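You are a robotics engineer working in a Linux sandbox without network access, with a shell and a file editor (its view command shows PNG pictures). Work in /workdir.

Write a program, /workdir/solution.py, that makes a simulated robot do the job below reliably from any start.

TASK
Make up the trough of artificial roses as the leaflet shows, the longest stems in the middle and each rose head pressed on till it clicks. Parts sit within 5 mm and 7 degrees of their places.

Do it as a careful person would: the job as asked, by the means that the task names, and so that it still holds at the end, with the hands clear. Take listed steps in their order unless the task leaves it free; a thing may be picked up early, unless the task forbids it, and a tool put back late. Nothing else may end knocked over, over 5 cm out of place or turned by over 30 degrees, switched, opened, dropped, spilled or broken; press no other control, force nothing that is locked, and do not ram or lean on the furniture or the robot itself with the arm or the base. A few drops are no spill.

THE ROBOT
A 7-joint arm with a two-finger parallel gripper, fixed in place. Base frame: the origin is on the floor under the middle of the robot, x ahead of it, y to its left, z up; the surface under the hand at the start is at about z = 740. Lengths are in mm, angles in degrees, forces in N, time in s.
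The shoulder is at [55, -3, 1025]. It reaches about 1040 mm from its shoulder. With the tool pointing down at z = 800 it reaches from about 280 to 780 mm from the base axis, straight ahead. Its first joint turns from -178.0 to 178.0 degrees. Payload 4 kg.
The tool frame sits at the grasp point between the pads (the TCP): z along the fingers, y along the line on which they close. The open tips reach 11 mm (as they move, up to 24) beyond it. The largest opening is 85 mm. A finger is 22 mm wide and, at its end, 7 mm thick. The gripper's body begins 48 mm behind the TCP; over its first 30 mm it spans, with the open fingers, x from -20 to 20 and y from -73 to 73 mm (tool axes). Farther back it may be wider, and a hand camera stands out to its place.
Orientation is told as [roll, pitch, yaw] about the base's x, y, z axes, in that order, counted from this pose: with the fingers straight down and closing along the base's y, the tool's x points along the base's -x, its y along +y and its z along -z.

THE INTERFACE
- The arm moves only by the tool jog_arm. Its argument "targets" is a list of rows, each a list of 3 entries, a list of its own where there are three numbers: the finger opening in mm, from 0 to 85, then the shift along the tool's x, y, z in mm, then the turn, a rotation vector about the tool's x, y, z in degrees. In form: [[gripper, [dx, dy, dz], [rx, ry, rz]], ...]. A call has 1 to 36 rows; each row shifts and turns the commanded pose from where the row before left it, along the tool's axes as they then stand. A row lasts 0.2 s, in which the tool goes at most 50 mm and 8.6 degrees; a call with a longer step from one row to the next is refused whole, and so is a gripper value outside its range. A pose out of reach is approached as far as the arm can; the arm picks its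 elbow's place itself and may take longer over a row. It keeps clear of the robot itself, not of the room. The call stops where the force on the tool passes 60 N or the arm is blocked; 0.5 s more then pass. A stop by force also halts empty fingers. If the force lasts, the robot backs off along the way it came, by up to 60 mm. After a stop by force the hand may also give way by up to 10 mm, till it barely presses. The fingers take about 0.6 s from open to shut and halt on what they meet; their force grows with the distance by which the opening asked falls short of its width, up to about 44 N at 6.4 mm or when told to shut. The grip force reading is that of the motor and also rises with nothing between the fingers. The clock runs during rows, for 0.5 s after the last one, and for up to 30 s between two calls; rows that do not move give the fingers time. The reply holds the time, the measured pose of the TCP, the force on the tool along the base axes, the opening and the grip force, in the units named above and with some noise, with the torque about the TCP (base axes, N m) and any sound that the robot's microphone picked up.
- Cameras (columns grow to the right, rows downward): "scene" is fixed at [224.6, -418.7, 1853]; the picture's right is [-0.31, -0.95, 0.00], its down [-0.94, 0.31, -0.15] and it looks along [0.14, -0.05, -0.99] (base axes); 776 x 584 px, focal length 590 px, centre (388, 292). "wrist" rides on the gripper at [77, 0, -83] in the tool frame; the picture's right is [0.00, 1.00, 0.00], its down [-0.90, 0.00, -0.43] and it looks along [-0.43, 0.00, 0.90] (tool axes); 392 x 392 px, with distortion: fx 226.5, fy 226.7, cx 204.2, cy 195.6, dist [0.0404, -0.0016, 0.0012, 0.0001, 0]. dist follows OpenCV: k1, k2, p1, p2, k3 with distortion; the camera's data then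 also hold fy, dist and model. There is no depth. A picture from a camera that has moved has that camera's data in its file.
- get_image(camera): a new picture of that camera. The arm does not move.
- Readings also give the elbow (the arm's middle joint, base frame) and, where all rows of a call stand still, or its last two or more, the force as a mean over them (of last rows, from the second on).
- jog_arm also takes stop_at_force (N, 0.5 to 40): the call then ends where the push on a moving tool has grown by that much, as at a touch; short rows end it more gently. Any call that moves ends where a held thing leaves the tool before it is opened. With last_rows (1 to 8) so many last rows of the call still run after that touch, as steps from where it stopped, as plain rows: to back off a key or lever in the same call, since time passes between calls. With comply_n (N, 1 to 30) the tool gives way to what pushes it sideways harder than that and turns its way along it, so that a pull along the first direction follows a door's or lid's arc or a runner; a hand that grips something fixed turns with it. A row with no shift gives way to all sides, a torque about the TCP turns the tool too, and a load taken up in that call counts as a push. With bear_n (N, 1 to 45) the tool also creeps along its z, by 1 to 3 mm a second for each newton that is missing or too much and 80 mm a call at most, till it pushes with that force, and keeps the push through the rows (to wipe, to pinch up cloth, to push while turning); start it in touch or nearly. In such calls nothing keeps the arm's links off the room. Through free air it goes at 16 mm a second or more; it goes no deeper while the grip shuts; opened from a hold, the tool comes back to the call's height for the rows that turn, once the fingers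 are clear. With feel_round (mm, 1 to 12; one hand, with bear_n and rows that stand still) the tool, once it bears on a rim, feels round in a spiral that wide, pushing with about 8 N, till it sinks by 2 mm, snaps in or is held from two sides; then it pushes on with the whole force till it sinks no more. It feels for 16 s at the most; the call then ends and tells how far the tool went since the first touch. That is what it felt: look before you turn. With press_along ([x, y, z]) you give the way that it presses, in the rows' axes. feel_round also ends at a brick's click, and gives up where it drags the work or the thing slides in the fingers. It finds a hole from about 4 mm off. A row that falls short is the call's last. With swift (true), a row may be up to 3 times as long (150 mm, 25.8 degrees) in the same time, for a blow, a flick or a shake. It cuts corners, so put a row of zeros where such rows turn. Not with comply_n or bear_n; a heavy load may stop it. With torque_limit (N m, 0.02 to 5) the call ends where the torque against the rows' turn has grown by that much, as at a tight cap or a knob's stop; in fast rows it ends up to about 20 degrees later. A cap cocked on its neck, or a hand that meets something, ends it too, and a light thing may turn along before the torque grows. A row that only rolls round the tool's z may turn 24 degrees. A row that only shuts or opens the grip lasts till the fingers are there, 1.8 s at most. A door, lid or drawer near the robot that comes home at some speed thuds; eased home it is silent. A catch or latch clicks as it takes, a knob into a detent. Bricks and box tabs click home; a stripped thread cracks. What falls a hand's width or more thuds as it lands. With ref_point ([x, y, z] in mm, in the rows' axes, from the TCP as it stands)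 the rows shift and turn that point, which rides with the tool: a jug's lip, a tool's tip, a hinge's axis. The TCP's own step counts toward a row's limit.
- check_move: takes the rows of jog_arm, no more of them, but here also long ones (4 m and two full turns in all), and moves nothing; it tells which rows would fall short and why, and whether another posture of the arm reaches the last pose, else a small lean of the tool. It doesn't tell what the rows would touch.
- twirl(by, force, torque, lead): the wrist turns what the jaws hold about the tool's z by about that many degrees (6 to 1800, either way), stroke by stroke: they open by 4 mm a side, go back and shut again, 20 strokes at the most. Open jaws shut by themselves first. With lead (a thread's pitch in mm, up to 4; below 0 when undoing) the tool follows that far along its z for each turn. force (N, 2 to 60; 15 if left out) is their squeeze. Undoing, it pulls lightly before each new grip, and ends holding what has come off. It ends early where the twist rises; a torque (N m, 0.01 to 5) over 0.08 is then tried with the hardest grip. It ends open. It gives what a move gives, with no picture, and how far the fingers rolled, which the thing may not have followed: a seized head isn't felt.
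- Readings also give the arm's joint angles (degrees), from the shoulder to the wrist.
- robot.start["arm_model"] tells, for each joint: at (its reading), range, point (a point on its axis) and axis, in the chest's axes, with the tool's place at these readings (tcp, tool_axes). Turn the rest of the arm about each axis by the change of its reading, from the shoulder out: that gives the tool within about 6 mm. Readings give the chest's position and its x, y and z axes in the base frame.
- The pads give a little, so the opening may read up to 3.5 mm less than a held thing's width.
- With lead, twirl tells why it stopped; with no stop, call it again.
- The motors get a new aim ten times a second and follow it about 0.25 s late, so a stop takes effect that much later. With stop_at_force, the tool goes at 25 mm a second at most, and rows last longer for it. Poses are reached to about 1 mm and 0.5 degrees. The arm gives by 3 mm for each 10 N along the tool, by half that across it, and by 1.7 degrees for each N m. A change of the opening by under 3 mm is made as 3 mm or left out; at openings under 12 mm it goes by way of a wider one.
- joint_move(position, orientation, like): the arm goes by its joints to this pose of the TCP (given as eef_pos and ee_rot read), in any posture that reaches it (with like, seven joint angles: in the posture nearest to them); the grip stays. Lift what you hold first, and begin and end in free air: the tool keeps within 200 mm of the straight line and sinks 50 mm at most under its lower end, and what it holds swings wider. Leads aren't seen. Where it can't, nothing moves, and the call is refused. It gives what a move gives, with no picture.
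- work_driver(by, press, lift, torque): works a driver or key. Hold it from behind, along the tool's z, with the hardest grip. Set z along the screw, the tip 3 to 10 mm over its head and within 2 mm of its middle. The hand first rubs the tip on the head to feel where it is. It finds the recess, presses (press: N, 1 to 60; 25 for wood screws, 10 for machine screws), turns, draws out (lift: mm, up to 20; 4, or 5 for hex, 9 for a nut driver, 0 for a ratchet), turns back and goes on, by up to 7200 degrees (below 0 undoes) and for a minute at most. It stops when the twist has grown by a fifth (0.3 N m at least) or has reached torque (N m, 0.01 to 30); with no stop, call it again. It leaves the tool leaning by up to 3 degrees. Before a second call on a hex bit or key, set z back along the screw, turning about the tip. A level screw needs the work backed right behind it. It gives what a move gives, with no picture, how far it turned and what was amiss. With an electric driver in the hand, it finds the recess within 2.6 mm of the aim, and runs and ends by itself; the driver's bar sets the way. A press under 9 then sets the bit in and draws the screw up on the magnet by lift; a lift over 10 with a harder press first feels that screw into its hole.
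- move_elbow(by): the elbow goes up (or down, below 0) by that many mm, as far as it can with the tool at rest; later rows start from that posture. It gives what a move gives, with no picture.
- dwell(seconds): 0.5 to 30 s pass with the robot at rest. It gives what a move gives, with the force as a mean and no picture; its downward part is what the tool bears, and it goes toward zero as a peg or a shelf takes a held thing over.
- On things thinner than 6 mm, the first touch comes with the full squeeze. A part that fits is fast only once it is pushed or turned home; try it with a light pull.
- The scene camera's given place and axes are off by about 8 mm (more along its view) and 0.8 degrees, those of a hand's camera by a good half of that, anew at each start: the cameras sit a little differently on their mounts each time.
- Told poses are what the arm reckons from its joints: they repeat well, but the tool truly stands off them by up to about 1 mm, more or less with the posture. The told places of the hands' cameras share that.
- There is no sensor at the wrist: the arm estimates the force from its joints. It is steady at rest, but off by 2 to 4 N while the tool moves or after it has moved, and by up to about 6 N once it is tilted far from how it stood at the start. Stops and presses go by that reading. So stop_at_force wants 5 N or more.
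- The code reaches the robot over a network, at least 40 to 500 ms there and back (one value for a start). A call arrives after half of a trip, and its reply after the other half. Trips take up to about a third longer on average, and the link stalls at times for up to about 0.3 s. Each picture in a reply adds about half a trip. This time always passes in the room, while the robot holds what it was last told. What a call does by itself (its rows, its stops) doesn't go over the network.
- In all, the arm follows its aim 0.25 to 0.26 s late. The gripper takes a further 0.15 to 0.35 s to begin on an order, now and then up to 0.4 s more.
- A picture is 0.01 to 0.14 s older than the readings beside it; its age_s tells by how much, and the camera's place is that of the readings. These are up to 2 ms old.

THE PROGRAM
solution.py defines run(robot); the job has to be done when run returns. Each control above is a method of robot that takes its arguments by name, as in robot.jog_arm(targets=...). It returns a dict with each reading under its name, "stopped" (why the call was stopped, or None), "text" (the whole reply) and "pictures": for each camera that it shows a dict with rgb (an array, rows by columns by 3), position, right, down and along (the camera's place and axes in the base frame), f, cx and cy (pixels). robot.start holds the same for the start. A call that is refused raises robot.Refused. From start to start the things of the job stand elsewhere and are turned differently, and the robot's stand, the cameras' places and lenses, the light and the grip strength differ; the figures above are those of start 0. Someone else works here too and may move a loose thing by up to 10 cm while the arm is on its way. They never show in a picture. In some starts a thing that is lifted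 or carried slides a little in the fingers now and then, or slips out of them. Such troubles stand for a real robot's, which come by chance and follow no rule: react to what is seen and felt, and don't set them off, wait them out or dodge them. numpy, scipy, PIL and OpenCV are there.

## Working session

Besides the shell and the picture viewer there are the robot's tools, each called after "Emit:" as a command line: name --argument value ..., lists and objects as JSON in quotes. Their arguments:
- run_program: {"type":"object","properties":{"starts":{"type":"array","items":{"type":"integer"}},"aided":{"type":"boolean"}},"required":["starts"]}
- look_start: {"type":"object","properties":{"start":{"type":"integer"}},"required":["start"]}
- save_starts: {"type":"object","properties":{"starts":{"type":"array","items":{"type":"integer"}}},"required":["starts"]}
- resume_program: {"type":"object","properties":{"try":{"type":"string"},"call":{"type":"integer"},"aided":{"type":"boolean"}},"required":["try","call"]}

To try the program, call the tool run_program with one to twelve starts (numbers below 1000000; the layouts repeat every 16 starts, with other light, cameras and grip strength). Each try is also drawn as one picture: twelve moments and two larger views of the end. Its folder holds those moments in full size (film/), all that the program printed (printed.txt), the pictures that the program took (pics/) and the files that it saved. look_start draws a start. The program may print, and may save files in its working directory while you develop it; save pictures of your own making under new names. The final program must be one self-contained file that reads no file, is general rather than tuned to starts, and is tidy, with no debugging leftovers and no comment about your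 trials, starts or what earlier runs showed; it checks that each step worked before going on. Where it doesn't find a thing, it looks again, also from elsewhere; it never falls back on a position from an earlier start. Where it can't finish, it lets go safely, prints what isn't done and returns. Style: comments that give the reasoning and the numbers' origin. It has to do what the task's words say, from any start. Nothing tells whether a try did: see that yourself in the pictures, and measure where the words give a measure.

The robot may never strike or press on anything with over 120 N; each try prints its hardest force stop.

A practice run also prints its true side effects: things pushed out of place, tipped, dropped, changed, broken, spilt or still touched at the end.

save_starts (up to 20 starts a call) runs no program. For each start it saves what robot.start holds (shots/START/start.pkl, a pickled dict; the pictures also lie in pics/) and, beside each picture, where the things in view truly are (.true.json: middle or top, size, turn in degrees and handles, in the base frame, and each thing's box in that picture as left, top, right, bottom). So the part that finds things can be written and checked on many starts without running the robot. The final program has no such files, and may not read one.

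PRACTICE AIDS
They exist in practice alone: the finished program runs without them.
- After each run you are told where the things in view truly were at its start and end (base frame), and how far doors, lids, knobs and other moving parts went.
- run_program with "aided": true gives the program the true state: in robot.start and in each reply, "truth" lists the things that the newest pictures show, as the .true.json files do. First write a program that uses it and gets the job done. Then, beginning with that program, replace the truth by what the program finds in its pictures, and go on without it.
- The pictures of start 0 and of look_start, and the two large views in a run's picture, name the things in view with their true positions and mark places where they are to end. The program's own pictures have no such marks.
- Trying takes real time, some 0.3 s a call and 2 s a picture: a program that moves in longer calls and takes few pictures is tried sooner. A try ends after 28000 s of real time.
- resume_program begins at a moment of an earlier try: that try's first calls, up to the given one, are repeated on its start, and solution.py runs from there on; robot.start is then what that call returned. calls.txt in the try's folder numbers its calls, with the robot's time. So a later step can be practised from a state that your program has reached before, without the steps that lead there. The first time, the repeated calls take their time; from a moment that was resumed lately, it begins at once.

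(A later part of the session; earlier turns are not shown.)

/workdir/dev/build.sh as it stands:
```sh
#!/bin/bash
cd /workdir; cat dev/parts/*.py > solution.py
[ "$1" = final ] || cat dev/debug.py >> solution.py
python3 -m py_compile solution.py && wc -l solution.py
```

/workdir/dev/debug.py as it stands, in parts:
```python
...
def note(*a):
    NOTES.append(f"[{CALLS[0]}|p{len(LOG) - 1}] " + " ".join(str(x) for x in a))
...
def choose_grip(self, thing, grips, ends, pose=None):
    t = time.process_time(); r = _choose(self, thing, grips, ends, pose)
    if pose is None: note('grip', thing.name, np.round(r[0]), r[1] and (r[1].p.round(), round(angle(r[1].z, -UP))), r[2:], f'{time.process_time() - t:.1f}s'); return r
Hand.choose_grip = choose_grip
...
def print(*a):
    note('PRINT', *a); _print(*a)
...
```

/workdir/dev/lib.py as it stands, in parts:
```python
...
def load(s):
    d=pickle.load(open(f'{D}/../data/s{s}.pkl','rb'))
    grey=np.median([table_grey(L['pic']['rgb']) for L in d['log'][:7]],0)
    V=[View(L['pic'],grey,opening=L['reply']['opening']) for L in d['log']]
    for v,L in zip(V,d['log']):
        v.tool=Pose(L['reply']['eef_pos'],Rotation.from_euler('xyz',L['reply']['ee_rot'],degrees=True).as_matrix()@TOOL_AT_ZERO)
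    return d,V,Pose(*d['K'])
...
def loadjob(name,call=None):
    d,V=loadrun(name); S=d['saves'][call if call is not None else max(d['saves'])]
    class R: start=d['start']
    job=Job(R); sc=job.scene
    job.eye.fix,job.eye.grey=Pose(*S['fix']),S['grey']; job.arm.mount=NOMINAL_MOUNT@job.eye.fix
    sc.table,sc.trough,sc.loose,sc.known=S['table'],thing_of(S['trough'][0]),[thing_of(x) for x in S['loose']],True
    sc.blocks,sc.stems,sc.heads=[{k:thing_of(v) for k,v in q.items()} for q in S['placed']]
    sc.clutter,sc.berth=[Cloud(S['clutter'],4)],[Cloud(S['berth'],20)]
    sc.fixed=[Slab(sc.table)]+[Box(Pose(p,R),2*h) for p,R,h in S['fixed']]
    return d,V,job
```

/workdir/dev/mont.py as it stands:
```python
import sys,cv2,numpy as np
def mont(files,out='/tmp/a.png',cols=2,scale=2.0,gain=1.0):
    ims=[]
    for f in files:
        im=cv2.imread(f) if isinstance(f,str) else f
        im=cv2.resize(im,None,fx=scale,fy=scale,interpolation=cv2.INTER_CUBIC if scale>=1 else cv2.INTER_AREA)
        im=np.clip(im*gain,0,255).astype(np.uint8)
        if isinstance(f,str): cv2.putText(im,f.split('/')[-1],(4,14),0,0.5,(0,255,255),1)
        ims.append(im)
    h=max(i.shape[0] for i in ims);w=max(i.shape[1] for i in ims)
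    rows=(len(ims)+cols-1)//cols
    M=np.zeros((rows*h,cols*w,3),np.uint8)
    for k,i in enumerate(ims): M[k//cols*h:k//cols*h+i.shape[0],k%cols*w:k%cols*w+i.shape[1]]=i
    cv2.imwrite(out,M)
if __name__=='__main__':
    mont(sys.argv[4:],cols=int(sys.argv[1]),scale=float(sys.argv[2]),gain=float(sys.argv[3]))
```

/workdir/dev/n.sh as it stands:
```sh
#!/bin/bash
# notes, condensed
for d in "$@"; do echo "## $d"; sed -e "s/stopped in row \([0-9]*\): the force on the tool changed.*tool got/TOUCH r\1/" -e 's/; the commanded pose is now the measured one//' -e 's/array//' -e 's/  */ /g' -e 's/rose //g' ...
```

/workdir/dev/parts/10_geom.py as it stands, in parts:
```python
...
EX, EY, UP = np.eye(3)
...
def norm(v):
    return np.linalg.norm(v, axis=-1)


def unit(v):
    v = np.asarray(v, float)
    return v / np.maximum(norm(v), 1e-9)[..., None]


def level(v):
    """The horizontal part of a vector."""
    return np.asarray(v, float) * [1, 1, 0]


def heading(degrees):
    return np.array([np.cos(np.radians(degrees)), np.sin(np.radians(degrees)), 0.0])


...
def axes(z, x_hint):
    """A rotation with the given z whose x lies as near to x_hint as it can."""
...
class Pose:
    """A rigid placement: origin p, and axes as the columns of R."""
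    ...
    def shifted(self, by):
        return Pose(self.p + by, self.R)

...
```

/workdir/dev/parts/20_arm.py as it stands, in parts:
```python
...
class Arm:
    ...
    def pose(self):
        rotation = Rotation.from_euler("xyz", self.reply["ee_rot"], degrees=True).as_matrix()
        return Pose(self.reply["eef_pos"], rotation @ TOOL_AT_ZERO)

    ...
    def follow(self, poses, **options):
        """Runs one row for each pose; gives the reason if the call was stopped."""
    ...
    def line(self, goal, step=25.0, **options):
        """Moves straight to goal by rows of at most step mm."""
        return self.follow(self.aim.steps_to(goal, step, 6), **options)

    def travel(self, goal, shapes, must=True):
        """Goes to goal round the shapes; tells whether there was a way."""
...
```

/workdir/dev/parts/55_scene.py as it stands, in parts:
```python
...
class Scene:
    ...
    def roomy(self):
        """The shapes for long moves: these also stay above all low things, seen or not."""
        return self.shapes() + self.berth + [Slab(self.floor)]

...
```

Emit:
run_program --starts '[3,4,5,8,10,12,13,14]' --aided true

```text
start 3: the program ran to its end; ended at 360 s after 228 calls; force stops 0; side effects: none; picture: runs/016_start3/film.png
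truly, at the start (base frame, mm): moss block middle [416.0, -351.0, 774.0], turned -19.0 degrees; moss block middle [483.0, -617.0, 774.0], turned -135.0 degrees; short stem middle [621.0, -82.0, 756.0], turned 88.0 degrees; medium stem middle [621.0, -202.0, 831.0], turned -135.0 degrees; long stem middle [625.0, -314.0, 845.0], turned -135.0 degrees; long stem middle [568.0, -255.0, 846.0], turned -135.0 degrees; medium stem middle [677.0, -259.0, 831.0], turned -135.0 degrees; short stem middle [491.0, -259.0, 765.0], turned -172.0 degrees; yellow rose head middle [254.0, -566.0, 787.0], turned -135.0 degrees; pink rose head middle [258.0, -675.0, 787.0], turned -135.0 degrees; white rose head middle [198.0, -509.0, 787.0], turned -135.0 degrees; white rose head middle [201.0, -619.0, 787.0], turned -135.0 degrees; pink rose head middle [145.0, -562.0, 787.0], turned -135.0 degrees; yellow rose head middle [311.0, -622.0, 787.0], turned -135.0 degrees; flower kit board middle [449.0, -449.0, 758.0], turned -135.0 degrees; flower trough middle [486.0, -486.0, 772.0], turned -135.0 degrees
truly, at the end (base frame, mm): moss block middle [514.0, -407.0, 782.0], turned -126.0 degrees; moss block middle [423.0, -531.0, 782.0], turned -127.0 degrees; short stem middle [621.0, -82.0, 756.0], turned 88.0 degrees; medium stem middle [621.0, -202.0, 831.0], turned -135.0 degrees; long stem middle [625.0, -314.0, 845.0], turned -135.0 degrees; long stem middle [568.0, -255.0, 846.0], turned -135.0 degrees; medium stem middle [677.0, -259.0, 831.0], turned -135.0 degrees; yellow rose head middle [254.0, -566.0, 787.0], turned -135.0 degrees; pink rose head middle [258.0, -675.0, 787.0], turned -135.0 degrees; white rose head middle [198.0, -509.0, 787.0], turned -135.0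 degrees; white rose head middle [201.0, -619.0, 787.0], turned -135.0 degrees; pink rose head middle [145.0, -562.0, 787.0], turned -135.0 degrees; yellow rose head middle [311.0, -622.0, 787.0], turned -135.0 degrees; flower trough middle [468.0, -469.0, 772.0], turned -127.0 degrees; flower kit board middle [449.0, -449.0, 758.0], turned -135.0 degrees; leaflet middle [519.0, -871.0, 873.0], turned -140.0 degrees
Looking again, as the block does not go into its bay.
CRASH on.py", line 1650, in take
    plans.append((thing, self._handy_places(thing, ends), cost - 30))
                         ~~~~~~~~~~~~~~~~~~^^^^^^^^^^^^^
  File "solution.py", line 1666, in _handy_places
    if len(places) < 16 and self.choose_grip(thing, grips, ends, trial.pose)[0] < 45:
                            ~~~~~~~~~~~~~~~~~~~~~~~~~~~~~~~~~~~~~~~~~~~~~~~~^^^
TypeError: 'NoneType' object is not subscriptable

pics 60 calls 228 cpu 41 wall 529 clock 359.7

start 4: the program ran to its end; ended at 249 s after 152 calls; force stops 0; side effects: none; picture: runs/016_start4/film.png
truly, at the start (base frame, mm): moss block middle [368.0, -354.0, 774.0], turned -44.0 degrees; moss block middle [640.0, -504.0, 770.0], turned 101.0 degrees; short stem middle [565.0, -77.0, 815.0], turned -135.0 degrees; medium stem middle [621.0, -131.0, 831.0], turned -135.0 degrees; long stem middle [751.0, -266.0, 758.0], turned -116.0 degrees; long stem middle [568.0, -184.0, 846.0], turned -135.0 degrees; medium stem middle [707.0, -220.0, 767.0], turned -14.0 degrees; short stem middle [491.0, -143.0, 764.0], turned 22.0 degrees; yellow rose head middle [254.0, -495.0, 787.0], turned -135.0 degrees; pink rose head middle [258.0, -605.0, 787.0], turned -135.0 degrees; white rose head middle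 [198.0, -438.0, 787.0], turned -135.0 degrees; white rose head middle [201.0, -548.0, 787.0], turned -135.0 degrees; pink rose head middle [145.0, -491.0, 787.0], turned -135.0 degrees; yellow rose head middle [311.0, -552.0, 787.0], turned -135.0 degrees
truly, at the end (base frame, mm): moss block middle [541.0, -360.0, 782.0], turned -135.0 degrees; moss block middle [431.0, -470.0, 782.0], turned 45.0 degrees; short stem middle [576.0, -327.0, 835.0], turned 155.0 degrees; long stem middle [752.0, -266.0, 758.0], turned -116.0 degrees; long stem middle [568.0, -184.0, 846.0], turned -135.0 degrees; medium stem middle [707.0, -220.0, 767.0], turned -14.0 degrees; short stem middle [491.0, -143.0, 764.0], turned 22.0 degrees; yellow rose head middle [254.0, -495.0, 787.0], turned -135.0 degrees; pink rose head middle [258.0, -605.0, 787.0], turned -135.0 degrees; white rose head middle [198.0, -438.0, 787.0], turned -135.0 degrees; white rose head middle [201.0, -548.0, 787.0], turned -135.0 degrees; pink rose head middle [145.0, -491.0, 787.0], turned -135.0 degrees; yellow rose head middle [311.0, -552.0, 787.0], turned -135.0 degrees; flower kit board middle [449.0, -378.0, 758.0], turned -135.0 degrees; flower trough middle [486.0, -415.0, 772.0], turned -135.0 degrees
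CRASH on.py", line 1650, in take
    plans.append((thing, self._handy_places(thing, ends), cost - 30))
                         ~~~~~~~~~~~~~~~~~~^^^^^^^^^^^^^
  File "solution.py", line 1666, in _handy_places
    if len(places) < 16 and self.choose_grip(thing, grips, ends, trial.pose)[0] < 45:
                            ~~~~~~~~~~~~~~~~~~~~~~~~~~~~~~~~~~~~~~~~~~~~~~~~^^^
TypeError: 'NoneType' object is not subscriptable

pics 38 calls 152 cpu 22 wall 351 clock 248.5

start 5: the program ran to its end; ended at 231 s after 151 calls; force stops 0; side effects: none; picture: runs/016_start5/film.png
truly, at the start (base frame, mm): moss block middle [286.0, -416.0, 774.0], turned -146.0 degrees; moss block middle [377.0, -653.0, 774.0], turned -135.0 degrees; short stem middle [546.0, -131.0, 751.0], turned -42.0 degrees; medium stem middle [445.0, -111.0, 758.0], turned 160.0 degrees; long stem middle [519.0, -349.0, 845.0], turned -135.0 degrees; long stem middle [463.0, -292.0, 846.0], turned -135.0 degrees; medium stem middle [594.0, -336.0, 767.0], turned -117.0 degrees; short stem middle [372.0, -279.0, 765.0], turned -104.0 degrees; yellow rose head middle [148.0, -601.0, 787.0], turned -135.0 degrees; pink rose head middle [152.0, -711.0, 787.0], turned -135.0 degrees; white rose head middle [92.0, -544.0, 787.0], turned -135.0 degrees; white rose head middle [95.0, -654.0, 787.0], turned -135.0 degrees; pink rose head middle [39.0, -598.0, 787.0], turned -135.0 degrees; yellow rose head middle [205.0, -658.0, 787.0], turned -135.0 degrees; flower kit board middle [343.0, -484.0, 758.0], turned -135.0 degrees; flower trough middle [380.0, -521.0, 772.0], turned -135.0 degrees
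truly, at the end (base frame, mm): moss block middle [434.0, -465.0, 782.0], turned 45.0 degrees; moss block middle [325.0, -575.0, 782.0], turned -134.0 degrees; short stem middle [471.0, -432.0, 835.0], turned -161.0 degrees; medium stem middle [445.0, -111.0, 758.0], turned 160.0 degrees; long stem middle [519.0, -349.0, 845.0], turned -135.0 degrees; long stem middle [462.0, -293.0, 845.0], turned -135.0 degrees; medium stem middle [594.0, -336.0, 767.0], turned -117.0 degrees; short stem middle [372.0, -279.0, 765.0], turned -104.0 degrees; yellow rose head middle [148.0, -601.0, 787.0], turned -135.0 degrees; pink rose head middle [152.0, -711.0, 787.0], turned -135.0 degrees; white rose head middle [92.0, -544.0, 787.0], turned -135.0 degrees; white rose head middle [95.0, -654.0, 787.0], turned -135.0 degrees; pink rose head middle [39.0, -597.0, 787.0], turned -135.0 degrees; yellow rose head middle [205.0, -658.0, 787.0], turned -135.0 degrees; flower trough middle [379.0, -521.0, 772.0], turned -135.0 degrees; flower kit board middle [343.0, -484.0, 758.0], turned -135.0 degrees
truly, parts that move: pedal bin lid turns from 0 (shut) to 94 (open) degrees: -0 at the start, -0 to -0 on the way, -0 at the end
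CRASH on.py", line 1650, in take
    plans.append((thing, self._handy_places(thing, ends), cost - 30))
                         ~~~~~~~~~~~~~~~~~~^^^^^^^^^^^^^
  File "solution.py", line 1666, in _handy_places
    if len(places) < 16 and self.choose_grip(thing, grips, ends, trial.pose)[0] < 45:
                            ~~~~~~~~~~~~~~~~~~~~~~~~~~~~~~~~~~~~~~~~~~~~~~~~^^^
TypeError: 'NoneType' object is not subscriptable

pics 40 calls 151 cpu 34 wall 344 clock 230.8

start 8: the program ran to its end; ended at 440 s after 293 calls; force stops 0; side effects: none; picture: runs/016_start8/film.png
truly, at the start (base frame, mm): moss block middle [409.0, -344.0, 774.0], turned -150.0 degrees; moss block middle [447.0, -582.0, 774.0], turned -135.0 degrees; short stem middle [530.0, -113.0, 815.0], turned -135.0 degrees; medium stem middle [585.0, -167.0, 831.0], turned -135.0 degrees; long stem middle [717.0, -339.0, 764.0], turned 69.0 degrees; long stem middle [532.0, -219.0, 846.0], turned -135.0 degrees; medium stem middle [693.0, -235.0, 767.0], turned -20.0 degrees; short stem middle [477.0, -166.0, 815.0], turned -135.0 degrees; yellow rose head middle [219.0, -530.0, 787.0], turned -135.0 degrees; pink rose head middle [223.0, -640.0, 787.0], turned -135.0 degrees; white rose head middle [163.0, -474.0, 787.0], turned -135.0 degrees; white rose head middle [166.0, -583.0, 787.0], turned -135.0 degrees; pink rose head middle [109.0, -527.0, 787.0], turned -135.0 degrees; yellow rose head middle [276.0, -587.0, 787.0], turned -135.0 degrees; flower kit board middle [414.0, -414.0, 758.0], turned -135.0 degrees
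truly, at the end (base frame, mm): moss block middle [504.0, -396.0, 782.0], turned 45.0 degrees; moss block middle [393.0, -505.0, 782.0], turned -135.0 degrees; short stem middle [354.0, -538.0, 835.0], turned 29.0 degrees; medium stem middle [503.0, -400.0, 850.0], turned 163.0 degrees; long stem middle [717.0, -339.0, 764.0], turned 69.0 degrees; long stem middle [471.0, -431.0, 865.0], turned -66.0 degrees; medium stem middle [396.0, -506.0, 850.0], turned -95.0 degrees; short stem middle [539.0, -356.0, 835.0], turned 31.0 degrees; yellow rose head middle [219.0, -530.0, 787.0], turned -135.0 degrees; pink rose head middle [223.0, -640.0, 787.0], turned -135.0 degrees; white rose head middle [162.0, -474.0, 787.0], turned -135.0 degrees; white rose head middle [166.0, -583.0, 787.0], turned -135.0 degrees; pink rose head middle [109.0, -527.0, 787.0], turned -135.0 degrees; yellow rose head middle [276.0, -587.0, 787.0], turned -135.0 degrees; flower kit board middle [414.0, -414.0, 758.0], turned -135.0 degrees; flower trough middle [449.0, -450.0, 772.0], turned -135.0 degrees
CRASH on.py", line 1650, in take
    plans.append((thing, self._handy_places(thing, ends), cost - 30))
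                         ~~~~~~~~~~~~~~~~~~^^^^^^^^^^^^^
  File "solution.py", line 1666, in _handy_places
    if len(places) < 16 and self.choose_grip(thing, grips, ends, trial.pose)[0] < 45:
                            ~~~~~~~~~~~~~~~~~~~~~~~~~~~~~~~~~~~~~~~~~~~~~~~~^^^
TypeError: 'NoneType' object is not subscriptable

pics 69 calls 293 cpu 34 wall 634 clock 440.0

start 10: the program ran to its end; ended at 403 s after 278 calls; force stops 0; side effects: none; picture: runs/016_start10/film.png
truly, at the start (base frame, mm): moss block middle [432.0, -5.0, 774.0], turned -96.0 degrees; moss block middle [628.0, -195.0, 774.0], turned -90.0 degrees; short stem middle [354.0, 195.0, 815.0], turned -90.0 degrees; medium stem middle [432.0, 196.0, 831.0], turned -90.0 degrees; long stem middle [633.0, 169.0, 764.0], turned 111.0 degrees; long stem middle [431.0, 122.0, 846.0], turned -90.0 degrees; medium stem middle [512.0, 196.0, 831.0], turned -90.0 degrees; short stem middle [354.0, 120.0, 815.0], turned -90.0 degrees; yellow rose head middle [430.0, -320.0, 787.0], turned -90.0 degrees; pink rose head middle [510.0, -395.0, 787.0], turned -90.0 degrees; white rose head middle [350.0, -320.0, 787.0], turned -90.0 degrees; white rose head middle [430.0, -395.0, 787.0], turned -90.0 degrees; pink rose head middle [350.0, -395.0, 787.0], turned -90.0 degrees; yellow rose head middle [510.0, -320.0, 787.0], turned -90.0 degrees; flower trough middle [537.0, -100.0, 772.0], turned -90.0 degrees; flower kit board middle [485.0, -100.0, 758.0], turned -90.0 degrees
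truly, at the end (base frame, mm): moss block middle [538.0, -177.0, 782.0], turned 90.0 degrees; moss block middle [537.0, -21.0, 782.0], turned -90.0 degrees; short stem middle [535.0, 27.0, 835.0], turned 148.0 degrees; medium stem middle [535.0, -25.0, 850.0], turned 150.0 degrees; long stem middle [633.0, 169.0, 764.0], turned 111.0 degrees; long stem middle [535.0, -77.0, 865.0], turned 157.0 degrees; medium stem middle [538.0, -180.0, 851.0], turned 157.0 degrees; short stem middle [536.0, -231.0, 835.0], turned 146.0 degrees; yellow rose head middle [430.0, -320.0, 787.0], turned -90.0 degrees; white rose head middle [350.0, -320.0, 787.0], turned -90.0 degrees; white rose head middle [430.0, -395.0, 787.0], turned -90.0 degrees; pink rose head middle [350.0, -395.0, 787.0], turned -90.0 degrees; flower trough middle [537.0, -100.0, 772.0], turned -90.0 degrees; flower kit board middle [485.0, -100.0, 758.0], turned -90.0 degrees; leaflet middle [826.0, -389.0, 873.0], turned -78.0 degrees
CRASH on.py", line 1650, in take
    plans.append((thing, self._handy_places(thing, ends), cost - 30))
                         ~~~~~~~~~~~~~~~~~~^^^^^^^^^^^^^
  File "solution.py", line 1666, in _handy_places
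    if len(places) < 16 and self.choose_grip(thing, grips, ends, trial.pose)[0] < 45:
                            ~~~~~~~~~~~~~~~~~~~~~~~~~~~~~~~~~~~~~~~~~~~~~~~~^^^
TypeError: 'NoneType' object is not subscriptable

pics 67 calls 278 cpu 29 wall 555 clock 402.8

start 12: the program ran to its end; ended at 270 s after 144 calls; force stops 0; side effects: none; picture: runs/016_start12/film.png
truly, at the start (base frame, mm): moss block middle [566.0, -464.0, 770.0], turned -131.0 degrees; moss block middle [377.0, -582.0, 774.0], turned -135.0 degrees; short stem middle [459.0, -112.0, 815.0], turned -135.0 degrees; medium stem middle [515.0, -167.0, 831.0], turned -135.0 degrees; long stem middle [665.0, -261.0, 758.0], turned -91.0 degrees; long stem middle [549.0, -236.0, 783.0], turned 103.0 degrees; medium stem middle [637.0, -170.0, 754.0], turned -85.0 degrees; short stem middle [379.0, -217.0, 765.0], turned 73.0 degrees; yellow rose head middle [148.0, -530.0, 787.0], turned -135.0 degrees; pink rose head middle [152.0, -640.0, 787.0], turned -135.0 degrees; white rose head middle [92.0, -474.0, 787.0], turned -135.0 degrees; white rose head middle [95.0, -583.0, 787.0], turned -135.0 degrees; pink rose head middle [39.0, -527.0, 787.0], turned -135.0 degrees; yellow rose head middle [205.0, -587.0, 787.0], turned -135.0 degrees; flower trough middle [380.0, -450.0, 772.0], turned -135.0 degrees; flower kit board middle [343.0, -414.0, 758.0], turned -135.0 degrees
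truly, at the end (base frame, mm): moss block middle [325.0, -505.0, 782.0], turned 45.0 degrees; moss block middle [434.0, -396.0, 782.0], turned -135.0 degrees; short stem middle [470.0, -356.0, 835.0], turned 31.0 degrees; medium stem middle [515.0, -167.0, 831.0], turned -135.0 degrees; long stem middle [665.0, -261.0, 758.0], turned -91.0 degrees; long stem middle [549.0, -236.0, 783.0], turned 103.0 degrees; medium stem middle [637.0, -170.0, 754.0], turned -85.0 degrees; short stem middle [379.0, -217.0, 765.0], turned 73.0 degrees; yellow rose head middle [148.0, -530.0, 787.0], turned -135.0 degrees; pink rose head middle [152.0, -640.0, 787.0], turned -135.0 degrees; white rose head middle [92.0, -474.0, 787.0], turned -135.0 degrees; white rose head middle [95.0, -583.0, 787.0], turned -135.0 degrees; pink rose head middle [39.0, -527.0, 787.0], turned -135.0 degrees; yellow rose head middle [205.0, -587.0, 787.0], turned -135.0 degrees; flower kit board middle [343.0, -414.0, 758.0], turned -135.0 degrees; flower trough middle [380.0, -450.0, 772.0], turned -135.0 degrees
CRASH on.py", line 1650, in take
    plans.append((thing, self._handy_places(thing, ends), cost - 30))
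                         ~~~~~~~~~~~~~~~~~~^^^^^^^^^^^^^
  File "solution.py", line 1666, in _handy_places
    if len(places) < 16 and self.choose_grip(thing, grips, ends, trial.pose)[0] < 45:
                            ~~~~~~~~~~~~~~~~~~~~~~~~~~~~~~~~~~~~~~~~~~~~~~~~^^^
TypeError: 'NoneType' object is not subscriptable

pics 39 calls 144 cpu 23 wall 353 clock 268.9

start 13: the program ran to its end; ended at 502 s after 315 calls; force stops 0; side effects: none; picture: runs/016_start13/film.png
truly, at the start (base frame, mm): moss block middle [368.0, -241.0, 774.0], turned 54.0 degrees; moss block middle [602.0, -536.0, 765.0], turned -154.0 degrees; short stem middle [530.0, -42.0, 815.0], turned -135.0 degrees; medium stem middle [585.0, -96.0, 831.0], turned -135.0 degrees; long stem middle [720.0, -228.0, 764.0], turned 104.0 degrees; long stem middle [532.0, -149.0, 846.0], turned -135.0 degrees; medium stem middle [691.0, -161.0, 767.0], turned -140.0 degrees; short stem middle [477.0, -95.0, 815.0], turned -135.0 degrees; yellow rose head middle [219.0, -460.0, 787.0], turned -135.0 degrees; pink rose head middle [223.0, -569.0, 787.0], turned -135.0 degrees; white rose head middle [163.0, -403.0, 787.0], turned -135.0 degrees; white rose head middle [166.0, -513.0, 787.0], turned -135.0 degrees; pink rose head middle [110.0, -456.0, 787.0], turned -135.0 degrees; yellow rose head middle [276.0, -516.0, 787.0], turned -135.0 degrees; flower trough middle [450.0, -380.0, 772.0], turned -135.0 degrees; flower kit board middle [414.0, -343.0, 758.0], turned -135.0 degrees
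truly, at the end (base frame, mm): moss block middle [506.0, -325.0, 782.0], turned 45.0 degrees; moss block middle [396.0, -434.0, 782.0], turned 45.0 degrees; short stem middle [358.0, -467.0, 835.0], turned 28.0 degrees; medium stem middle [504.0, -329.0, 850.0], turned 158.0 degrees; long stem middle [720.0, -228.0, 764.0], turned 105.0 degrees; long stem middle [532.0, -149.0, 846.0], turned -135.0 degrees; medium stem middle [691.0, -161.0, 767.0], turned -140.0 degrees; short stem middle [540.0, -285.0, 835.0], turned 36.0 degrees; yellow rose head middle [219.0, -460.0, 787.0], turned -135.0 degrees; pink rose head middle [223.0, -569.0, 787.0], turned -135.0 degrees; white rose head middle [163.0, -403.0, 787.0], turned -135.0 degrees; white rose head middle [166.0, -513.0, 787.0], turned -135.0 degrees; pink rose head middle [110.0, -456.0, 787.0], turned -135.0 degrees; yellow rose head middle [276.0, -516.0, 787.0], turned -135.0 degrees; flower kit board middle [414.0, -343.0, 758.0], turned -135.0 degrees; flower trough middle [450.0, -380.0, 772.0], turned -135.0 degrees
Looking again, as the block does not go into its bay.
CRASH on.py", line 1650, in take
    plans.append((thing, self._handy_places(thing, ends), cost - 30))
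                         ~~~~~~~~~~~~~~~~~~^^^^^^^^^^^^^
  File "solution.py", line 1666, in _handy_places
    if len(places) < 16 and self.choose_grip(thing, grips, ends, trial.pose)[0] < 45:
                            ~~~~~~~~~~~~~~~~~~~~~~~~~~~~~~~~~~~~~~~~~~~~~~~~^^^
TypeError: 'NoneType' object is not subscriptable

pics 82 calls 315 cpu 55 wall 666 clock 501.4

start 14: the program ran to its end; ended at 443 s after 256 calls; force stops 0; side effects: none; picture: runs/016_start14/film.png
truly, at the start (base frame, mm): moss block middle [360.0, -336.0, 774.0], turned 153.0 degrees; moss block middle [625.0, -512.0, 770.0], turned 173.0 degrees; short stem middle [530.0, -112.0, 815.0], turned -135.0 degrees; medium stem middle [585.0, -167.0, 831.0], turned -135.0 degrees; long stem middle [593.0, -280.0, 845.0], turned -79.0 degrees; long stem middle [538.0, -276.0, 759.0], turned -139.0 degrees; medium stem middle [642.0, -223.0, 831.0], turned -135.0 degrees; short stem middle [477.0, -166.0, 815.0], turned -135.0 degrees; yellow rose head middle [219.0, -530.0, 787.0], turned -135.0 degrees; pink rose head middle [223.0, -640.0, 787.0], turned -135.0 degrees; white rose head middle [163.0, -474.0, 787.0], turned -135.0 degrees; white rose head middle [166.0, -583.0, 787.0], turned -135.0 degrees; pink rose head middle [110.0, -527.0, 787.0], turned -135.0 degrees; yellow rose head middle [276.0, -587.0, 787.0], turned -135.0 degrees; flower kit board middle [414.0, -414.0, 758.0], turned -135.0 degrees; flower trough middle [450.0, -450.0, 772.0], turned -135.0 degrees
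truly, at the end (base frame, mm): moss block middle [505.0, -394.0, 782.0], turned 45.0 degrees; moss block middle [397.0, -505.0, 782.0], turned 45.0 degrees; short stem middle [358.0, -538.0, 835.0], turned 29.0 degrees; medium stem middle [401.0, -507.0, 850.0], turned -96.0 degrees; long stem middle [466.0, -428.0, 865.0], turned 38.0 degrees; long stem middle [538.0, -276.0, 759.0], turned -139.0 degrees; medium stem middle [504.0, -398.0, 850.0], turned 162.0 degrees; short stem middle [546.0, -358.0, 835.0], turned -85.0 degrees; yellow rose head middle [219.0, -530.0, 787.0], turned -135.0 degrees; pink rose head middle [223.0, -640.0, 787.0], turned -135.0 degrees; white rose head middle [163.0, -474.0, 787.0], turned -135.0 degrees; white rose head middle [166.0, -583.0, 787.0], turned -135.0 degrees; pink rose head middle [110.0, -527.0, 787.0], turned -135.0 degrees; yellow rose head middle [276.0, -587.0, 787.0], turned -135.0 degrees; flower kit board middle [414.0, -414.0, 758.0], turned -135.0 degrees; flower trough middle [450.0, -450.0, 772.0], turned -135.0 degrees
CRASH on.py", line 1650, in take
    plans.append((thing, self._handy_places(thing, ends), cost - 30))
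                         ~~~~~~~~~~~~~~~~~~^^^^^^^^^^^^^
  File "solution.py", line 1666, in _handy_places
    if len(places) < 16 and self.choose_grip(thing, grips, ends, trial.pose)[0] < 45:
                            ~~~~~~~~~~~~~~~~~~~~~~~~~~~~~~~~~~~~~~~~~~~~~~~~^^^
TypeError: 'NoneType' object is not subscriptable

pics 64 calls 256 cpu 51 wall 595 clock 442.7
```

```bash
cd /workdir; sed -i "s/f'{time.process_time() - t:.1f}s'); return r/f'{time.process_time() - t:.1f}s')\n    return r/" dev/debug.py; dev/n.sh 016_start3 | grep -v "grip m" | cut -c1-170 | sed -n 12,60p; dev/n.sh 016_start13 | grep -v "grip m"| cut -c1-170 | sed -n 12,45p
```

```text
[77|p24] gauge 7 moss block err[ 0.6 -0.2 -0.4] t0.3/1 q0.80 tip moved [-0.1 -0.2 -0.2] [ 0.1 0.3 -0.2]
[77|p24] measure 8 [23, 24] trough err[-0.3 -0.3 0. ] t0.0/0 q1.01 moved 0.2
[82|p24] jog_arm TOUCH r19 [1. 3. 3.] [538.5, -432.4, 853.8] 50.1 []
[82|p24] lower left 24.4 force [0.8 3.2 2.6]
[85|p25] gauge 9 moss block err[ 0.2 0.3 -1.1] t0.8/1 q0.67 tip moved [ 0.5 0.3 -0. ] [-0.2 1. 0.2]
[87|p26] gauge 10 moss block err[ 0.8 0.4 -1. ] t0.1/1 q0.81 tip moved [-0.1 -0.1 0.3] [ 0.1 -0.1 -0.2]
[87|p26] measure 11 [25, 26] trough err[-0.5 -0.3 0.3] t0.0/0 q0.98 moved 0.4
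[92|p26] jog_arm TOUCH r25 [-0. -2. 2.] [539.6, -431.7, 836.0] 50.1 []
[92|p26] lower left 6.1 force [-0.5 -1.6 2.2]
[93|p26] PRINT Looking again, as the block does not go into its bay.
[100|p26] jog_arm TOUCH r5 [ 0. -0. 0.] [416.2, -351.1, 831.4] 50.1 []
[100|p26] lower left 19.7 force [ 0.1 -0.3 0.5]
[129|p36] measure 12 [27, 28, 29, 30, 31, 32, 33, 34, 35, 36] trough [ 468.4 -470.1 771.5] t0.0 q0.92 moved 1.0
[150|p43] survey table 739.3 missing [] 
[150|p43] ===== seat_block 0 clock 228.6
[155|p45] measure 14 [44, 45] moss block err[-0.9 -0.9 -0.4] t20.2/20 q0.55 moved 1.2
[158|p46] measure 15 [44, 45, 46, 46, 46] moss block err[-1.4 -0.1 -1. ] t20.3/20 q0.75 moved 1.1
[165|p47] gauge 16 moss block err[ 0.5 0.4 -0.4] t0.7/1 q0.73 tip moved [ 0.8 0.1 -0.2] [-0.1 -0.6 0.3]
[168|p48] gauge 17 moss block err[ 1. -0.1 -0.8] t0.1/1 q0.79 tip moved [-0.2 -0.2 -0.1] [-0. -0.1 -0.1]
[168|p48] measure 18 [47, 48] trough err[-0.1 -0.3 -0.1] t0.0/0 q0.96 moved 1.0
[173|p48] jog_arm TOUCH r20 [4. 2. 1.] [514.8, -405.3, 841.2] 50.1 []
[173|p48] lower left 12.4 force [3.7 2.4 1.1]
[176|p49] gauge 19 moss block err[ 0.1 0.4 -1. ] t4.7/5 q0.70 tip moved [ 0.6 0.3 -0.4] [0. 4.7 0.2]
[178|p50] gauge 20 moss block err[ 1.4 0.4 -1. ] t0.2/0 q0.78 tip moved [ 0. -0.3 0.1] [ 0.2 -0. -0.2]
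[178|p50] measure 21 [49, 50] trough err[-0. -0.4 -0.1] t0.0/0 q0.97 moved 0.1
[183|p50] jog_arm TOUCH r20 [2. 2. 1.] [514.3, -407.1, 842.6] 50.1 []
[183|p50] lower left 14.0 force [1.6 1.8 0.6]
[186|p51] gauge 22 moss block err[0.6 0.9 0.3] t2.6/3 q0.73 tip moved [ 0.4 0.3 -0.3] [-0.1 3. 0.2]
[188|p52] gauge 23 moss block err[ 1. -0. -0.4] t0.2/0 q0.80 tip moved [ 0. -0.3 -0. ] [ 0.1 0. -0.3]
[188|p52] measure 24 [51, 52] trough err[-0.4 -0.6 0.4] t0.0/0 q0.85 moved 0.7
[193|p52] lower left 0.2 force [3.2 0.6 0.5]
[198|p53] measure 25 [53] trough err[ 0.4 -1. 0.6] t0.0/0 q0.97 moved 0.5
[198|p53] confirm [53] moss block err[ 0.4 -0.1 0.6] t0.0/0 0.5303030303030303
[198|p53] ===== seat_block 1 clock 306.4
[205|p55] measure 26 [54, 55] moss block err[ 0.4 -1.1 0. ] t0.6/0 q0.54 moved 1.9
[209|p56] measure 27 [54, 55, 56, 56, 56] moss block err[-1.1 -1.6 -0.3] t0.4/0 q0.76 moved 1.5
[216|p57] gauge 28 moss block err[ 0.1 -2.2 -1.7] t3.0/0 q0.85 tip moved [0.1 3.1 1.6] [-2.9 -0.5 -0. ]
[218|p58] gauge 29 moss block err[ 0.6 -1.4 -1.3] t1.2/4 q0.92 tip moved [ 0.3 0. -0.4] [0.9 0.1 0.2]
[218|p58] measure 30 [57, 58] trough err[ 0. -1.1 0.2] t0.0/0 q0.95 moved 0.5
[223|p58] lower left 0.7 force [ 0.3 -1.5 1.9]
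[228|p59] measure 31 [59] trough err[ 0.4 -0.7 0.4] t0.0/0 q0.94 moved 0.5
[228|p59] confirm [59] moss block err[-0.7 -0.6 0.4] t0.0/0 0.8695652173913043
[228|p59] ===== plant_stem 0 clock 359.7
[228|p59] grip short stem inf None (0, 85.0) 0.0s
[228|p59] grip short stem 131.0 (([-11., -9., 106.]), 70) (0, 22) 0.0s
[228|p59] PRINT CRASH on.py", line 1650, in take
 plans.append((thing, self._handy_places(thing, ends), cost - 30))
 ~~~~~~~~~~~~~~~~~~^^^^^^^^^^^^^
 File "solution.py", line 1666, in _handy_places
[85|p28] ===== seat_block 1 clock 126.5
[89|p30] measure 7 [29, 30] moss block err[ 0.7 -1.1 0.1] t2.0/0 q0.76 moved 4.3
[93|p31] measure 8 [29, 30, 31, 31, 31] moss block err[ 0.5 -1.1 -0.1] t1.3/0 q0.88 moved 0.4
[99|p32] gauge 9 moss block err[-0.6 1.6 -3.2] t4.3/1 q0.83 tip moved [0.6 3.3 2.7] [-4.2 0.2 0.2]
[101|p33] gauge 10 moss block err[-1.9 1.6 -2.8] t1.8/5 q0.85 tip moved [0.4 1.3 0.1] [-1.8 0.2 -0.1]
[101|p33] measure 11 [32, 33] trough err[ 0.3 -1. 0.2] t0.0/0 q0.92 moved 0.8
[106|p33] jog_arm TOUCH r19 [ 1. -1. 1.] [397.1, -434.2, 845.6] 52.9 []
[106|p33] lower left 14.0 force [ 0.9 -0.6 1.3]
[109|p34] gauge 12 moss block err[-0.3 1.2 -1.2] t1.3/7 q0.63 tip moved [-0.4 -0.8 -1.3] [ 1.1 -0.2 -0.2]
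[111|p35] gauge 13 moss block err[-0.9 1.5 -2.5] t1.4/6 q0.85 tip moved [0.7 0.6 1.2] [-0.9 0.8 0.1]
[111|p35] measure 14 [34, 35] trough err[ 0.3 -1. 0.3] t0.0/0 q0.87 moved 0.1
[116|p35] jog_arm TOUCH r19 [-0. -0. 2.] [397.5, -434.7, 846.0] 52.9 []
[116|p35] lower left 14.5 force [-0.3 -0.5 1.9]
[119|p36] gauge 15 moss block err[-0.3 0.8 -1.3] t1.1/6 q0.67 tip moved [-0.3 -0.8 -1.2] [ 1.1 -0.3 -0.2]
[121|p37] gauge 16 moss block err[-1.1 1.2 -2. ] t1.3/5 q0.82 tip moved [0.6 0.7 1.1] [-1. 0.6 0.1]
[121|p37] measure 17 [36, 37] trough err[ 0.1 -1.1 0.2] t0.0/0 q0.89 moved 0.3
[126|p37] jog_arm TOUCH r19 [ 0. -1. 0.] [397.3, -434.5, 846.0] 52.9 []
[126|p37] lower left 14.7 force [ 0.2 -1.3 0.1]
[127|p37] PRINT Looking again, as the block does not go into its bay.
[133|p37] lower left -0.2 force [ 0. -1.5 1.8]
[161|p47] measure 18 [38, 39, 40, 41, 42, 43, 44, 45, 46, 47] trough [ 450.3 -381.4 771.5] t0.0 q0.88 moved 1.9
[182|p54] survey table 739.0 missing [] 
[182|p54] ===== seat_block 1 clock 277.0
[189|p56] measure 20 [55, 56] moss block err[ 0.1 -1.7 0.3] t1.6/0 q0.80 moved 1.5
[193|p57] measure 21 [55, 56, 57, 57, 57] moss block err[ 0.2 -1.1 0.4] t0.4/0 q0.92 moved 0.7
[200|p58] gauge 22 moss block err[ 0.2 -0.3 -0.6] t0.4/1 q0.72 tip moved [-0.3 -0. 1.2] [ 0. -0.4 0.2]
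[203|p59] gauge 23 moss block err[ 0.7 0.1 -0.5] t0.4/0 q0.76 tip moved [-0.2 -0.2 0.2] [-0. -0.4 -0.3]
[203|p59] measure 24 [58, 59] trough err[ 0.3 -1. 0.2] t0.0/0 q0.82 moved 0.8
[209|p59] lower left -0.3 force [-0.1 -1.1 -0.1]
[215|p60] measure 25 [60] trough err[ 0.4 -0.7 0.3] t0.0/0 q0.79 moved 0.3
[215|p60] confirm [60] moss block err[-0.1 -2.3 0.3] t0.0/0 0.547945205479452
[215|p60] ===== plant_stem 0 clock 330.6
[215|p60] grip short stem 0.0 (([ 0., 0., 111.]), 15) (0, 34) 0.0s
[215|p60] grip short stem 0.0 (([ 0., 0., 111.]), 15) (0, 34) 0.0s
```

```bash
cd /workdir; cat > /tmp/tr.py <<'EOF'
import pickle,numpy as np,sys
d=pickle.load(open(f'/workdir/runs/{sys.argv[1]}/log.pkl','rb'))
a,b=int(sys.argv[2]),int(sys.argv[3]); words=sys.argv[4:]
for c,n,tr,r in d['track']:
    if a<=c<=b and r['clock'] is not None:
        B=[t for t in tr or [] if any(w in t['name'] for w in words) and np.linalg.norm(np.subtract(t['centre'],r['eef_pos']))<170]
        print(c,n[:4],round(r['clock']),r['eef_pos'],np.round(r['ee_rot']).astype(int).tolist(),r['opening'],np.round(r['force']).astype(int).tolist(),*[(t['name'][:4],np.round(t['centre'],1).tolist(),t['yaw'],t['tilt']) for t in B])
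EOF
cp /tmp/tr.py dev/tr.py; dev/n.sh 016_start3 | grep -v "grip m" | cut -c1-170 | sed -n 3,11p; python3 dev/tr.py 016_start3 66 101 block trough | cut -c1-220; for s in 4 5 8 10 12 14; do grep "lower\|confirm" runs/016_start$s/notes.txt | head -5 | cut -c1-100; done
```

```text
[48|p17] ===== seat_block 0 clock 65.5
[54|p19] measure 1 [18, 19] moss block err[-0.4 -0.5 -0. ] t1.0/0 q0.79 moved 0.6
[57|p20] measure 2 [18, 19, 20, 20, 20] moss block err[-0.5 -0.1 0.1] t0.4/0 q0.85 moved 0.4
[64|p21] gauge 3 moss block err[ 0.3 -0.6 -0.3] t0.2/0 q0.90 tip moved [-0.5 -0.2 8.3] [-0. -0.4 -0.1]
[67|p22] gauge 4 moss block err[ 1. -0.2 -0.6] t0.1/0 q0.83 tip moved [-0. 0.2 -0.1] [-0.1 0.1 0.1]
[67|p22] measure 5 [21, 22] trough err[-0.4 -0.4 -0.1] t0.0/0 q0.97 moved 0.7
[72|p22] jog_arm TOUCH r19 [2. 0. 0.] [539.3, -433.1, 852.7] 50.1 []
[72|p22] lower left 15.6 force [1.6 0.5 0.1]
[75|p23] gauge 6 moss block err[ 0.1 0.4 -1.1] t1.8/3 q0.67 tip moved [0.8 0.1 0.2] [-0.1 2. 0.2]
66 move 102 [539.4, -377.0, 901.5] [0, 0, 45] 50.1 [0, -1, 0] ('moss', [539.0, -377.0, 865.0], -135.0, 0)
68 jog_ 104 [536.9, -428.8, 880.3] [-6, -2, 45] 50.1 [2, 1, 1] ('moss', [541.0, -431.0, 844.0], -135.0, 6) ('flow', [486.0, -486.0, 772.0], -135.0, 0)
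69 jog_ 105 [536.5, -427.9, 868.5] [-6, -2, 45] 50.1 [1, 1, 0] ('moss', [540.0, -430.0, 832.0], -135.0, 6) ('flow', [486.0, -486.0, 772.0], -135.0, 0)
70 jog_ 106 [536.5, -428.0, 868.4] [-6, -2, 45] 50.1 [1, 1, 0] ('moss', [540.0, -430.0, 832.0], -135.0, 6) ('flow', [486.0, -486.0, 772.0], -135.0, 0)
71 jog_ 108 [537.4, -430.0, 868.5] [-6, -2, 45] 50.1 [1, 1, 0] ('moss', [541.0, -432.0, 832.0], -135.0, 6) ('flow', [486.0, -486.0, 772.0], -135.0, 0)
72 jog_ 112 [539.3, -433.1, 852.7] [0, 0, 45] 50.1 [2, 0, 0] ('moss', [538.0, -434.0, 816.0], -135.0, 3) ('flow', [486.0, -486.0, 772.0], -135.0, 0)
73 jog_ 114 [538.2, -432.5, 882.7] [0, 0, 45] 50.1 [0, 2, 0] ('moss', [537.0, -434.0, 846.0], -135.0, 3) ('flow', [486.0, -486.0, 772.0], -135.0, 0)
74 jog_ 116 [511.3, -384.7, 892.9] [0, 0, 45] 50.1 [2, -1, 0] ('moss', [511.0, -386.0, 857.0], -135.0, 3) ('flow', [486.0, -486.0, 772.0], -135.0, 0)
76 jog_ 118 [595.2, -431.3, 894.5] [0, -2, 46] 50.1 [0, 1, 0] ('moss', [595.0, -431.0, 858.0], -134.0, 1)
78 jog_ 120 [537.4, -428.7, 881.7] [-6, -5, 45] 50.1 [2, 0, 0] ('moss', [542.0, -430.0, 846.0], -135.0, 7) ('flow', [486.0, -486.0, 772.0], -135.0, 0)
79 jog_ 121 [536.9, -428.9, 870.0] [-6, -5, 45] 50.1 [2, 1, 2] ('moss', [541.0, -430.0, 834.0], -135.0, 6) ('flow', [486.0, -486.0, 772.0], -135.0, 0)
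80 jog_ 122 [536.7, -428.7, 869.6] [-6, -4, 45] 50.1 [2, 1, 1] ('moss', [541.0, -430.0, 833.0], -135.0, 6) ('flow', [486.0, -486.0, 772.0], -135.0, 0)
81 jog_ 123 [536.9, -429.9, 868.1] [-6, -4, 45] 50.1 [1, 0, 2] ('moss', [541.0, -431.0, 832.0], -135.0, 6) ('flow', [486.0, -486.0, 772.0], -135.0, 0)
82 jog_ 128 [538.5, -432.4, 853.8] [0, -2, 45] 50.1 [1, 3, 3] ('moss', [539.0, -433.0, 817.0], -135.0, 2) ('flow', [486.0, -486.0, 772.0], -135.0, 0)
83 jog_ 129 [536.9, -432.7, 883.5] [0, -2, 45] 50.1 [-1, 0, -1] ('moss', [537.0, -433.0, 847.0], -135.0, 2) ('flow', [486.0, -486.0, 772.0], -135.0, 0)
84 jog_ 130 [511.5, -384.4, 894.8] [0, -2, 45] 50.1 [2, -2, 0] ('moss', [511.0, -385.0, 858.0], -135.0, 2) ('flow', [486.0, -486.0, 772.0], -135.0, 0)
86 jog_ 133 [586.7, -459.0, 894.1] [0, -3, 45] 50.1 [1, 0, -1] ('moss', [587.0, -459.0, 858.0], -135.0, 1) ('flow', [486.0, -486.0, 772.0], -135.0, 0)
88 jog_ 136 [536.2, -428.8, 880.7] [-6, -6, 46] 50.1 [1, -1, 0] ('moss', [540.0, -430.0, 845.0], -135.0, 6) ('flow', [486.0, -486.0, 772.0], -135.0, 0)
89 jog_ 136 [536.7, -428.8, 868.4] [-6, -6, 46] 50.1 [2, -2, 2] ('moss', [541.0, -430.0, 832.0], -135.0, 6) ('flow', [486.0, -486.0, 772.0], -135.0, 0)
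90 jog_ 137 [536.7, -428.9, 868.8] [-6, -6, 46] 50.1 [1, -2, 2] ('moss', [541.0, -430.0, 833.0], -135.0, 6) ('flow', [486.0, -486.0, 772.0], -135.0, 0)
91 jog_ 138 [535.8, -430.2, 869.6] [-6, -6, 46] 50.1 [1, -1, 2] ('moss', [540.0, -431.0, 834.0], -135.0, 6) ('flow', [486.0, -486.0, 772.0], -135.0, 0)
92 jog_ 144 [539.6, -431.7, 836.0] [0, -2, 45] 50.1 [0, -2, 2] ('moss', [537.0, -435.0, 801.0], -135.0, 16) ('flow', [486.0, -486.0, 772.0], -135.0, 0)
93 jog_ 146 [539.7, -431.8, 866.3] [0, -3, 45] 50.1 [2, 0, 0] ('moss', [537.0, -435.0, 831.0], -135.0, 16) ('flow', [486.0, -486.0, 772.0], -135.0, 0)
94 jog_ 147 [539.6, -431.7, 865.9] [0, -3, 45] 50.1 [2, 0, 0] ('moss', [537.0, -435.0, 831.0], -135.0, 16) ('flow', [486.0, -486.0, 772.0], -135.0, 0)
95 jog_ 151 [416.5, -351.9, 848.3] [-1, -3, 161] 50.1 [1, 0, 0] ('moss', [421.0, -353.0, 813.0], -20.0, 16) ('flow', [469.0, -469.0, 772.0], -127.0, 0)
96 move 153 [416.8, -351.8, 848.2] [-1, -3, 161] 50.1 [1, 0, 0] ('moss', [421.0, -353.0, 813.0], -20.0, 16) ('flow', [469.0, -469.0, 772.0], -127.0, 0)
97 jog_ 154 [416.1, -352.6, 836.7] [-1, -3, 161] 50.1 [1, 0, 1] ('moss', [420.0, -354.0, 802.0], -20.0, 16) ('flow', [469.0, -469.0, 772.0], -127.0, 0)
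98 jog_ 154 [416.0, -352.5, 836.5] [-1, -3, 161] 50.1 [1, 0, 0] ('moss', [420.0, -353.0, 802.0], -20.0, 16) ('flow', [469.0, -469.0, 772.0], -127.0, 0)
99 jog_ 156 [417.3, -351.2, 836.5] [0, -3, 161] 50.1 [2, 0, 0] ('moss', [421.0, -353.0, 802.0], -19.0, 16) ('flow', [469.0, -469.0, 772.0], -127.0, 0)
100 jog_ 157 [416.2, -351.1, 831.4] [0, -2, 161] 50.1 [0, 0, 0] ('moss', [421.0, -353.0, 797.0], -19.0, 20) ('flow', [469.0, -469.0, 772.0], -127.0, 0)
101 jog_ 159 [417.0, -351.5, 831.5] [0, -2, 161] 60.5 [0, 0, 1] ('moss', [422.0, -353.0, 797.0], -19.0, 20) ('flow', [469.0, -469.0, 772.0], -127.0, 0)
[72|p21] lower left 17.3 force [1.4 2.2 1.6]
[82|p23] lower left 0.9 force [3.3 1.4 1.1]
[87|p24] confirm [24] moss block err[-0.5 -0.2 -0.1] t0.0/0 0.9066666666666666
[110|p29] lower left 0.3 force [ 0.7  0.6 -1.3]
[115|p30] confirm [30] moss block err[-0.4  0.4 -0.1] t0.0/0 0.5394736842105263
[73|p23] lower left 16.9 force [ 3.7 -0.5 -2.3]
[85|p25] lower left 0.5 force [-0.1 -0.7  0.4]
[91|p26] confirm [26] moss block err[ 1.6  0.7 -0.3] t0.0/0 0.618421052631579
[114|p31] lower left 0.3 force [-0.9 -3.3 -0.3]
[119|p32] confirm [32] moss block err[ 0.6  0.5 -0.4] t0.0/0 0.7236842105263158
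[75|p22] lower left 16.5 force [ 1.4  0.5 -0.3]
[88|p24] lower left 18.3 force [0.3 1.3 2. ]
[101|p26] lower left -0.2 force [1.2 1.  1.7]
[107|p27] confirm [27] moss block err[-0.6 -1.   0.2] t0.0/0 0.8552631578947368
[128|p32] lower left -0.4 force [2.5 1.  3.6]
[77|p24] lower left 0.2 force [0.3 1.  0.8]
[82|p25] confirm [25] moss block err[ 0.4  0.9 -0.2] t0.0/0 0.75
[106|p30] lower left 0.1 force [0.1 1.1 0.1]
[111|p31] confirm [31] moss block err[-0.4  1.4 -0. ] t0.0/0 0.7702702702702703
[137|p36] lower left 2.4 force [-1.1  0.7  5. ]
[77|p24] lower left -0.2 force [ 0.4 -1.8  1.3]
[83|p25] confirm [25] moss block err[ 0.7 -0.5 -0.2] t0.0/0 0.8157894736842105
[106|p30] lower left -0.2 force [-3.3 -3.5  1.4]
[111|p31] confirm [31] moss block err[-0.3 -0.5 -0. ] t0.0/0 0.7105263157894737
[136|p36] lower left -0.2 force [-3.1 -1.2  3.2]
[70|p21] lower left 0.4 force [ 0.9 -0.3 -0.3]
[76|p22] confirm [22] moss block err[-0.5  0.9 -0. ] t0.0/0 0.7105263157894737
[97|p27] lower left 0.3 force [-0.1 -2.1 -0.5]
[102|p28] confirm [28] moss block err[-0.4  0.9  0.8] t0.0/0 0.9117647058823529
[123|p33] lower left 0.2 force [0.1 1.1 1.9]
```

```bash
cd /workdir; sed -n 66,74p runs/016_start3/calls.txt | cut -c1-300; ls runs/016_start3; python3 - <<'EOF'
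import pickle
d=pickle.load(open('/workdir/runs/016_start3/log.pkl','rb')); print(d['saves'].keys())
for c,n,tr,r in d['track']:
    if 66<=c<=72: print(c,r['eef_pos'],r['ee_rot'],r['joint angles'])
EOF
```

```text
66 102.1 s move_elbow
67 102.3 s get_image
68 104.2 s jog_arm
69 105.3 s jog_arm
70 106.4 s jog_arm
71 107.5 s jog_arm
72 112.1 s jog_arm
73 113.5 s jog_arm
74 115.7 s jog_arm
calls.txt
film
film.png
log.pkl
notes.txt
pics
printed.txt
solution.py
dict_keys([48, 150, 198, 228])
66 [539.4, -377.0, 901.5] [0.0, 0.2, 45.1] [-35.0, 47.6, 7.1, 60.5, -5.4, 72.2, -93.4]
67 None None None
68 [536.9, -428.8, 880.3] [-6.1, -2.3, 44.9] [-40.2, 48.5, 6.2, 63.0, -7.7, 62.6, -87.9]
69 [536.5, -427.9, 868.5] [-6.1, -2.2, 45.0] [-40.1, 49.1, 6.3, 64.3, -7.8, 60.9, -87.8]
70 [536.5, -428.0, 868.4] [-6.1, -2.2, 45.0] [-40.1, 49.1, 6.3, 64.2, -7.8, 60.9, -87.8]
71 [537.4, -430.0, 868.5] [-6.1, -2.2, 45.0] [-40.2, 49.4, 6.3, 63.7, -7.8, 61.2, -87.7]
72 [539.3, -433.1, 852.7] [-0.1, 0.5, 44.8] [-38.8, 55.6, 8.1, 53.1, -6.5, 71.6, -89.7]
```

```bash
cd /workdir; sed -i 's/^    sc.fixed = \[Slab(sc.table)\] + \(.*\)$/    sc.fixed = [Slab(sc.table)] + \1; sc.board = sc.fixed[1]/' dev/debug.py; sed -i 's/^    return d,V,job/    sc.board=sc.fixed[1]\n    return d,V,job/' dev/lib.py; echo "016_start3 48" > dev/resume.txt; cat > dev/trial.py <<'EOF'
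arm=job.arm; sc=job.scene
p=np.array([539.,-432.,900.]); goal=Pose(p,axes(-UP,heading(45+180)))
arm.travel(goal,sc.roomy())
rad=unit(level(p)); tan=np.cross(UP,rad); B=np.array([rad,tan,UP])
def err(g): return (B@(arm.pose.p-g.p)).round(1).tolist()
note('arrive',err(goal))
for name,way in (('rad',rad),('tan',tan),('up',UP)):
    out=[]
    for s in (1,2,3,4,6,10,9,8,7,6,4,0,-10,0):
        g=goal.shifted(s*way); arm.follow([g]); out.append(f"{s}:{err(g)}")
    note(name,' '.join(out))
out=[]
for k in range(6):
    v=arm.rng.normal(0,15,3); arm.line(goal.shifted(v)); arm.line(goal); e0=err(goal); arm.follow([goal]*5); e1=err(goal)
    d=unit(rad+tan+0.7*UP)
    arm.follow([goal.shifted(a*d) for a in (5,5,-4,-4,3,3,-2,-2,1,1,0,0)]); out.append(f"from{(B@v).round()} {e0} wait {e1} dither {err(goal)}")
note('\n'.join(out))
EOF
dev/build.sh
```

```text
2034 solution.py
```

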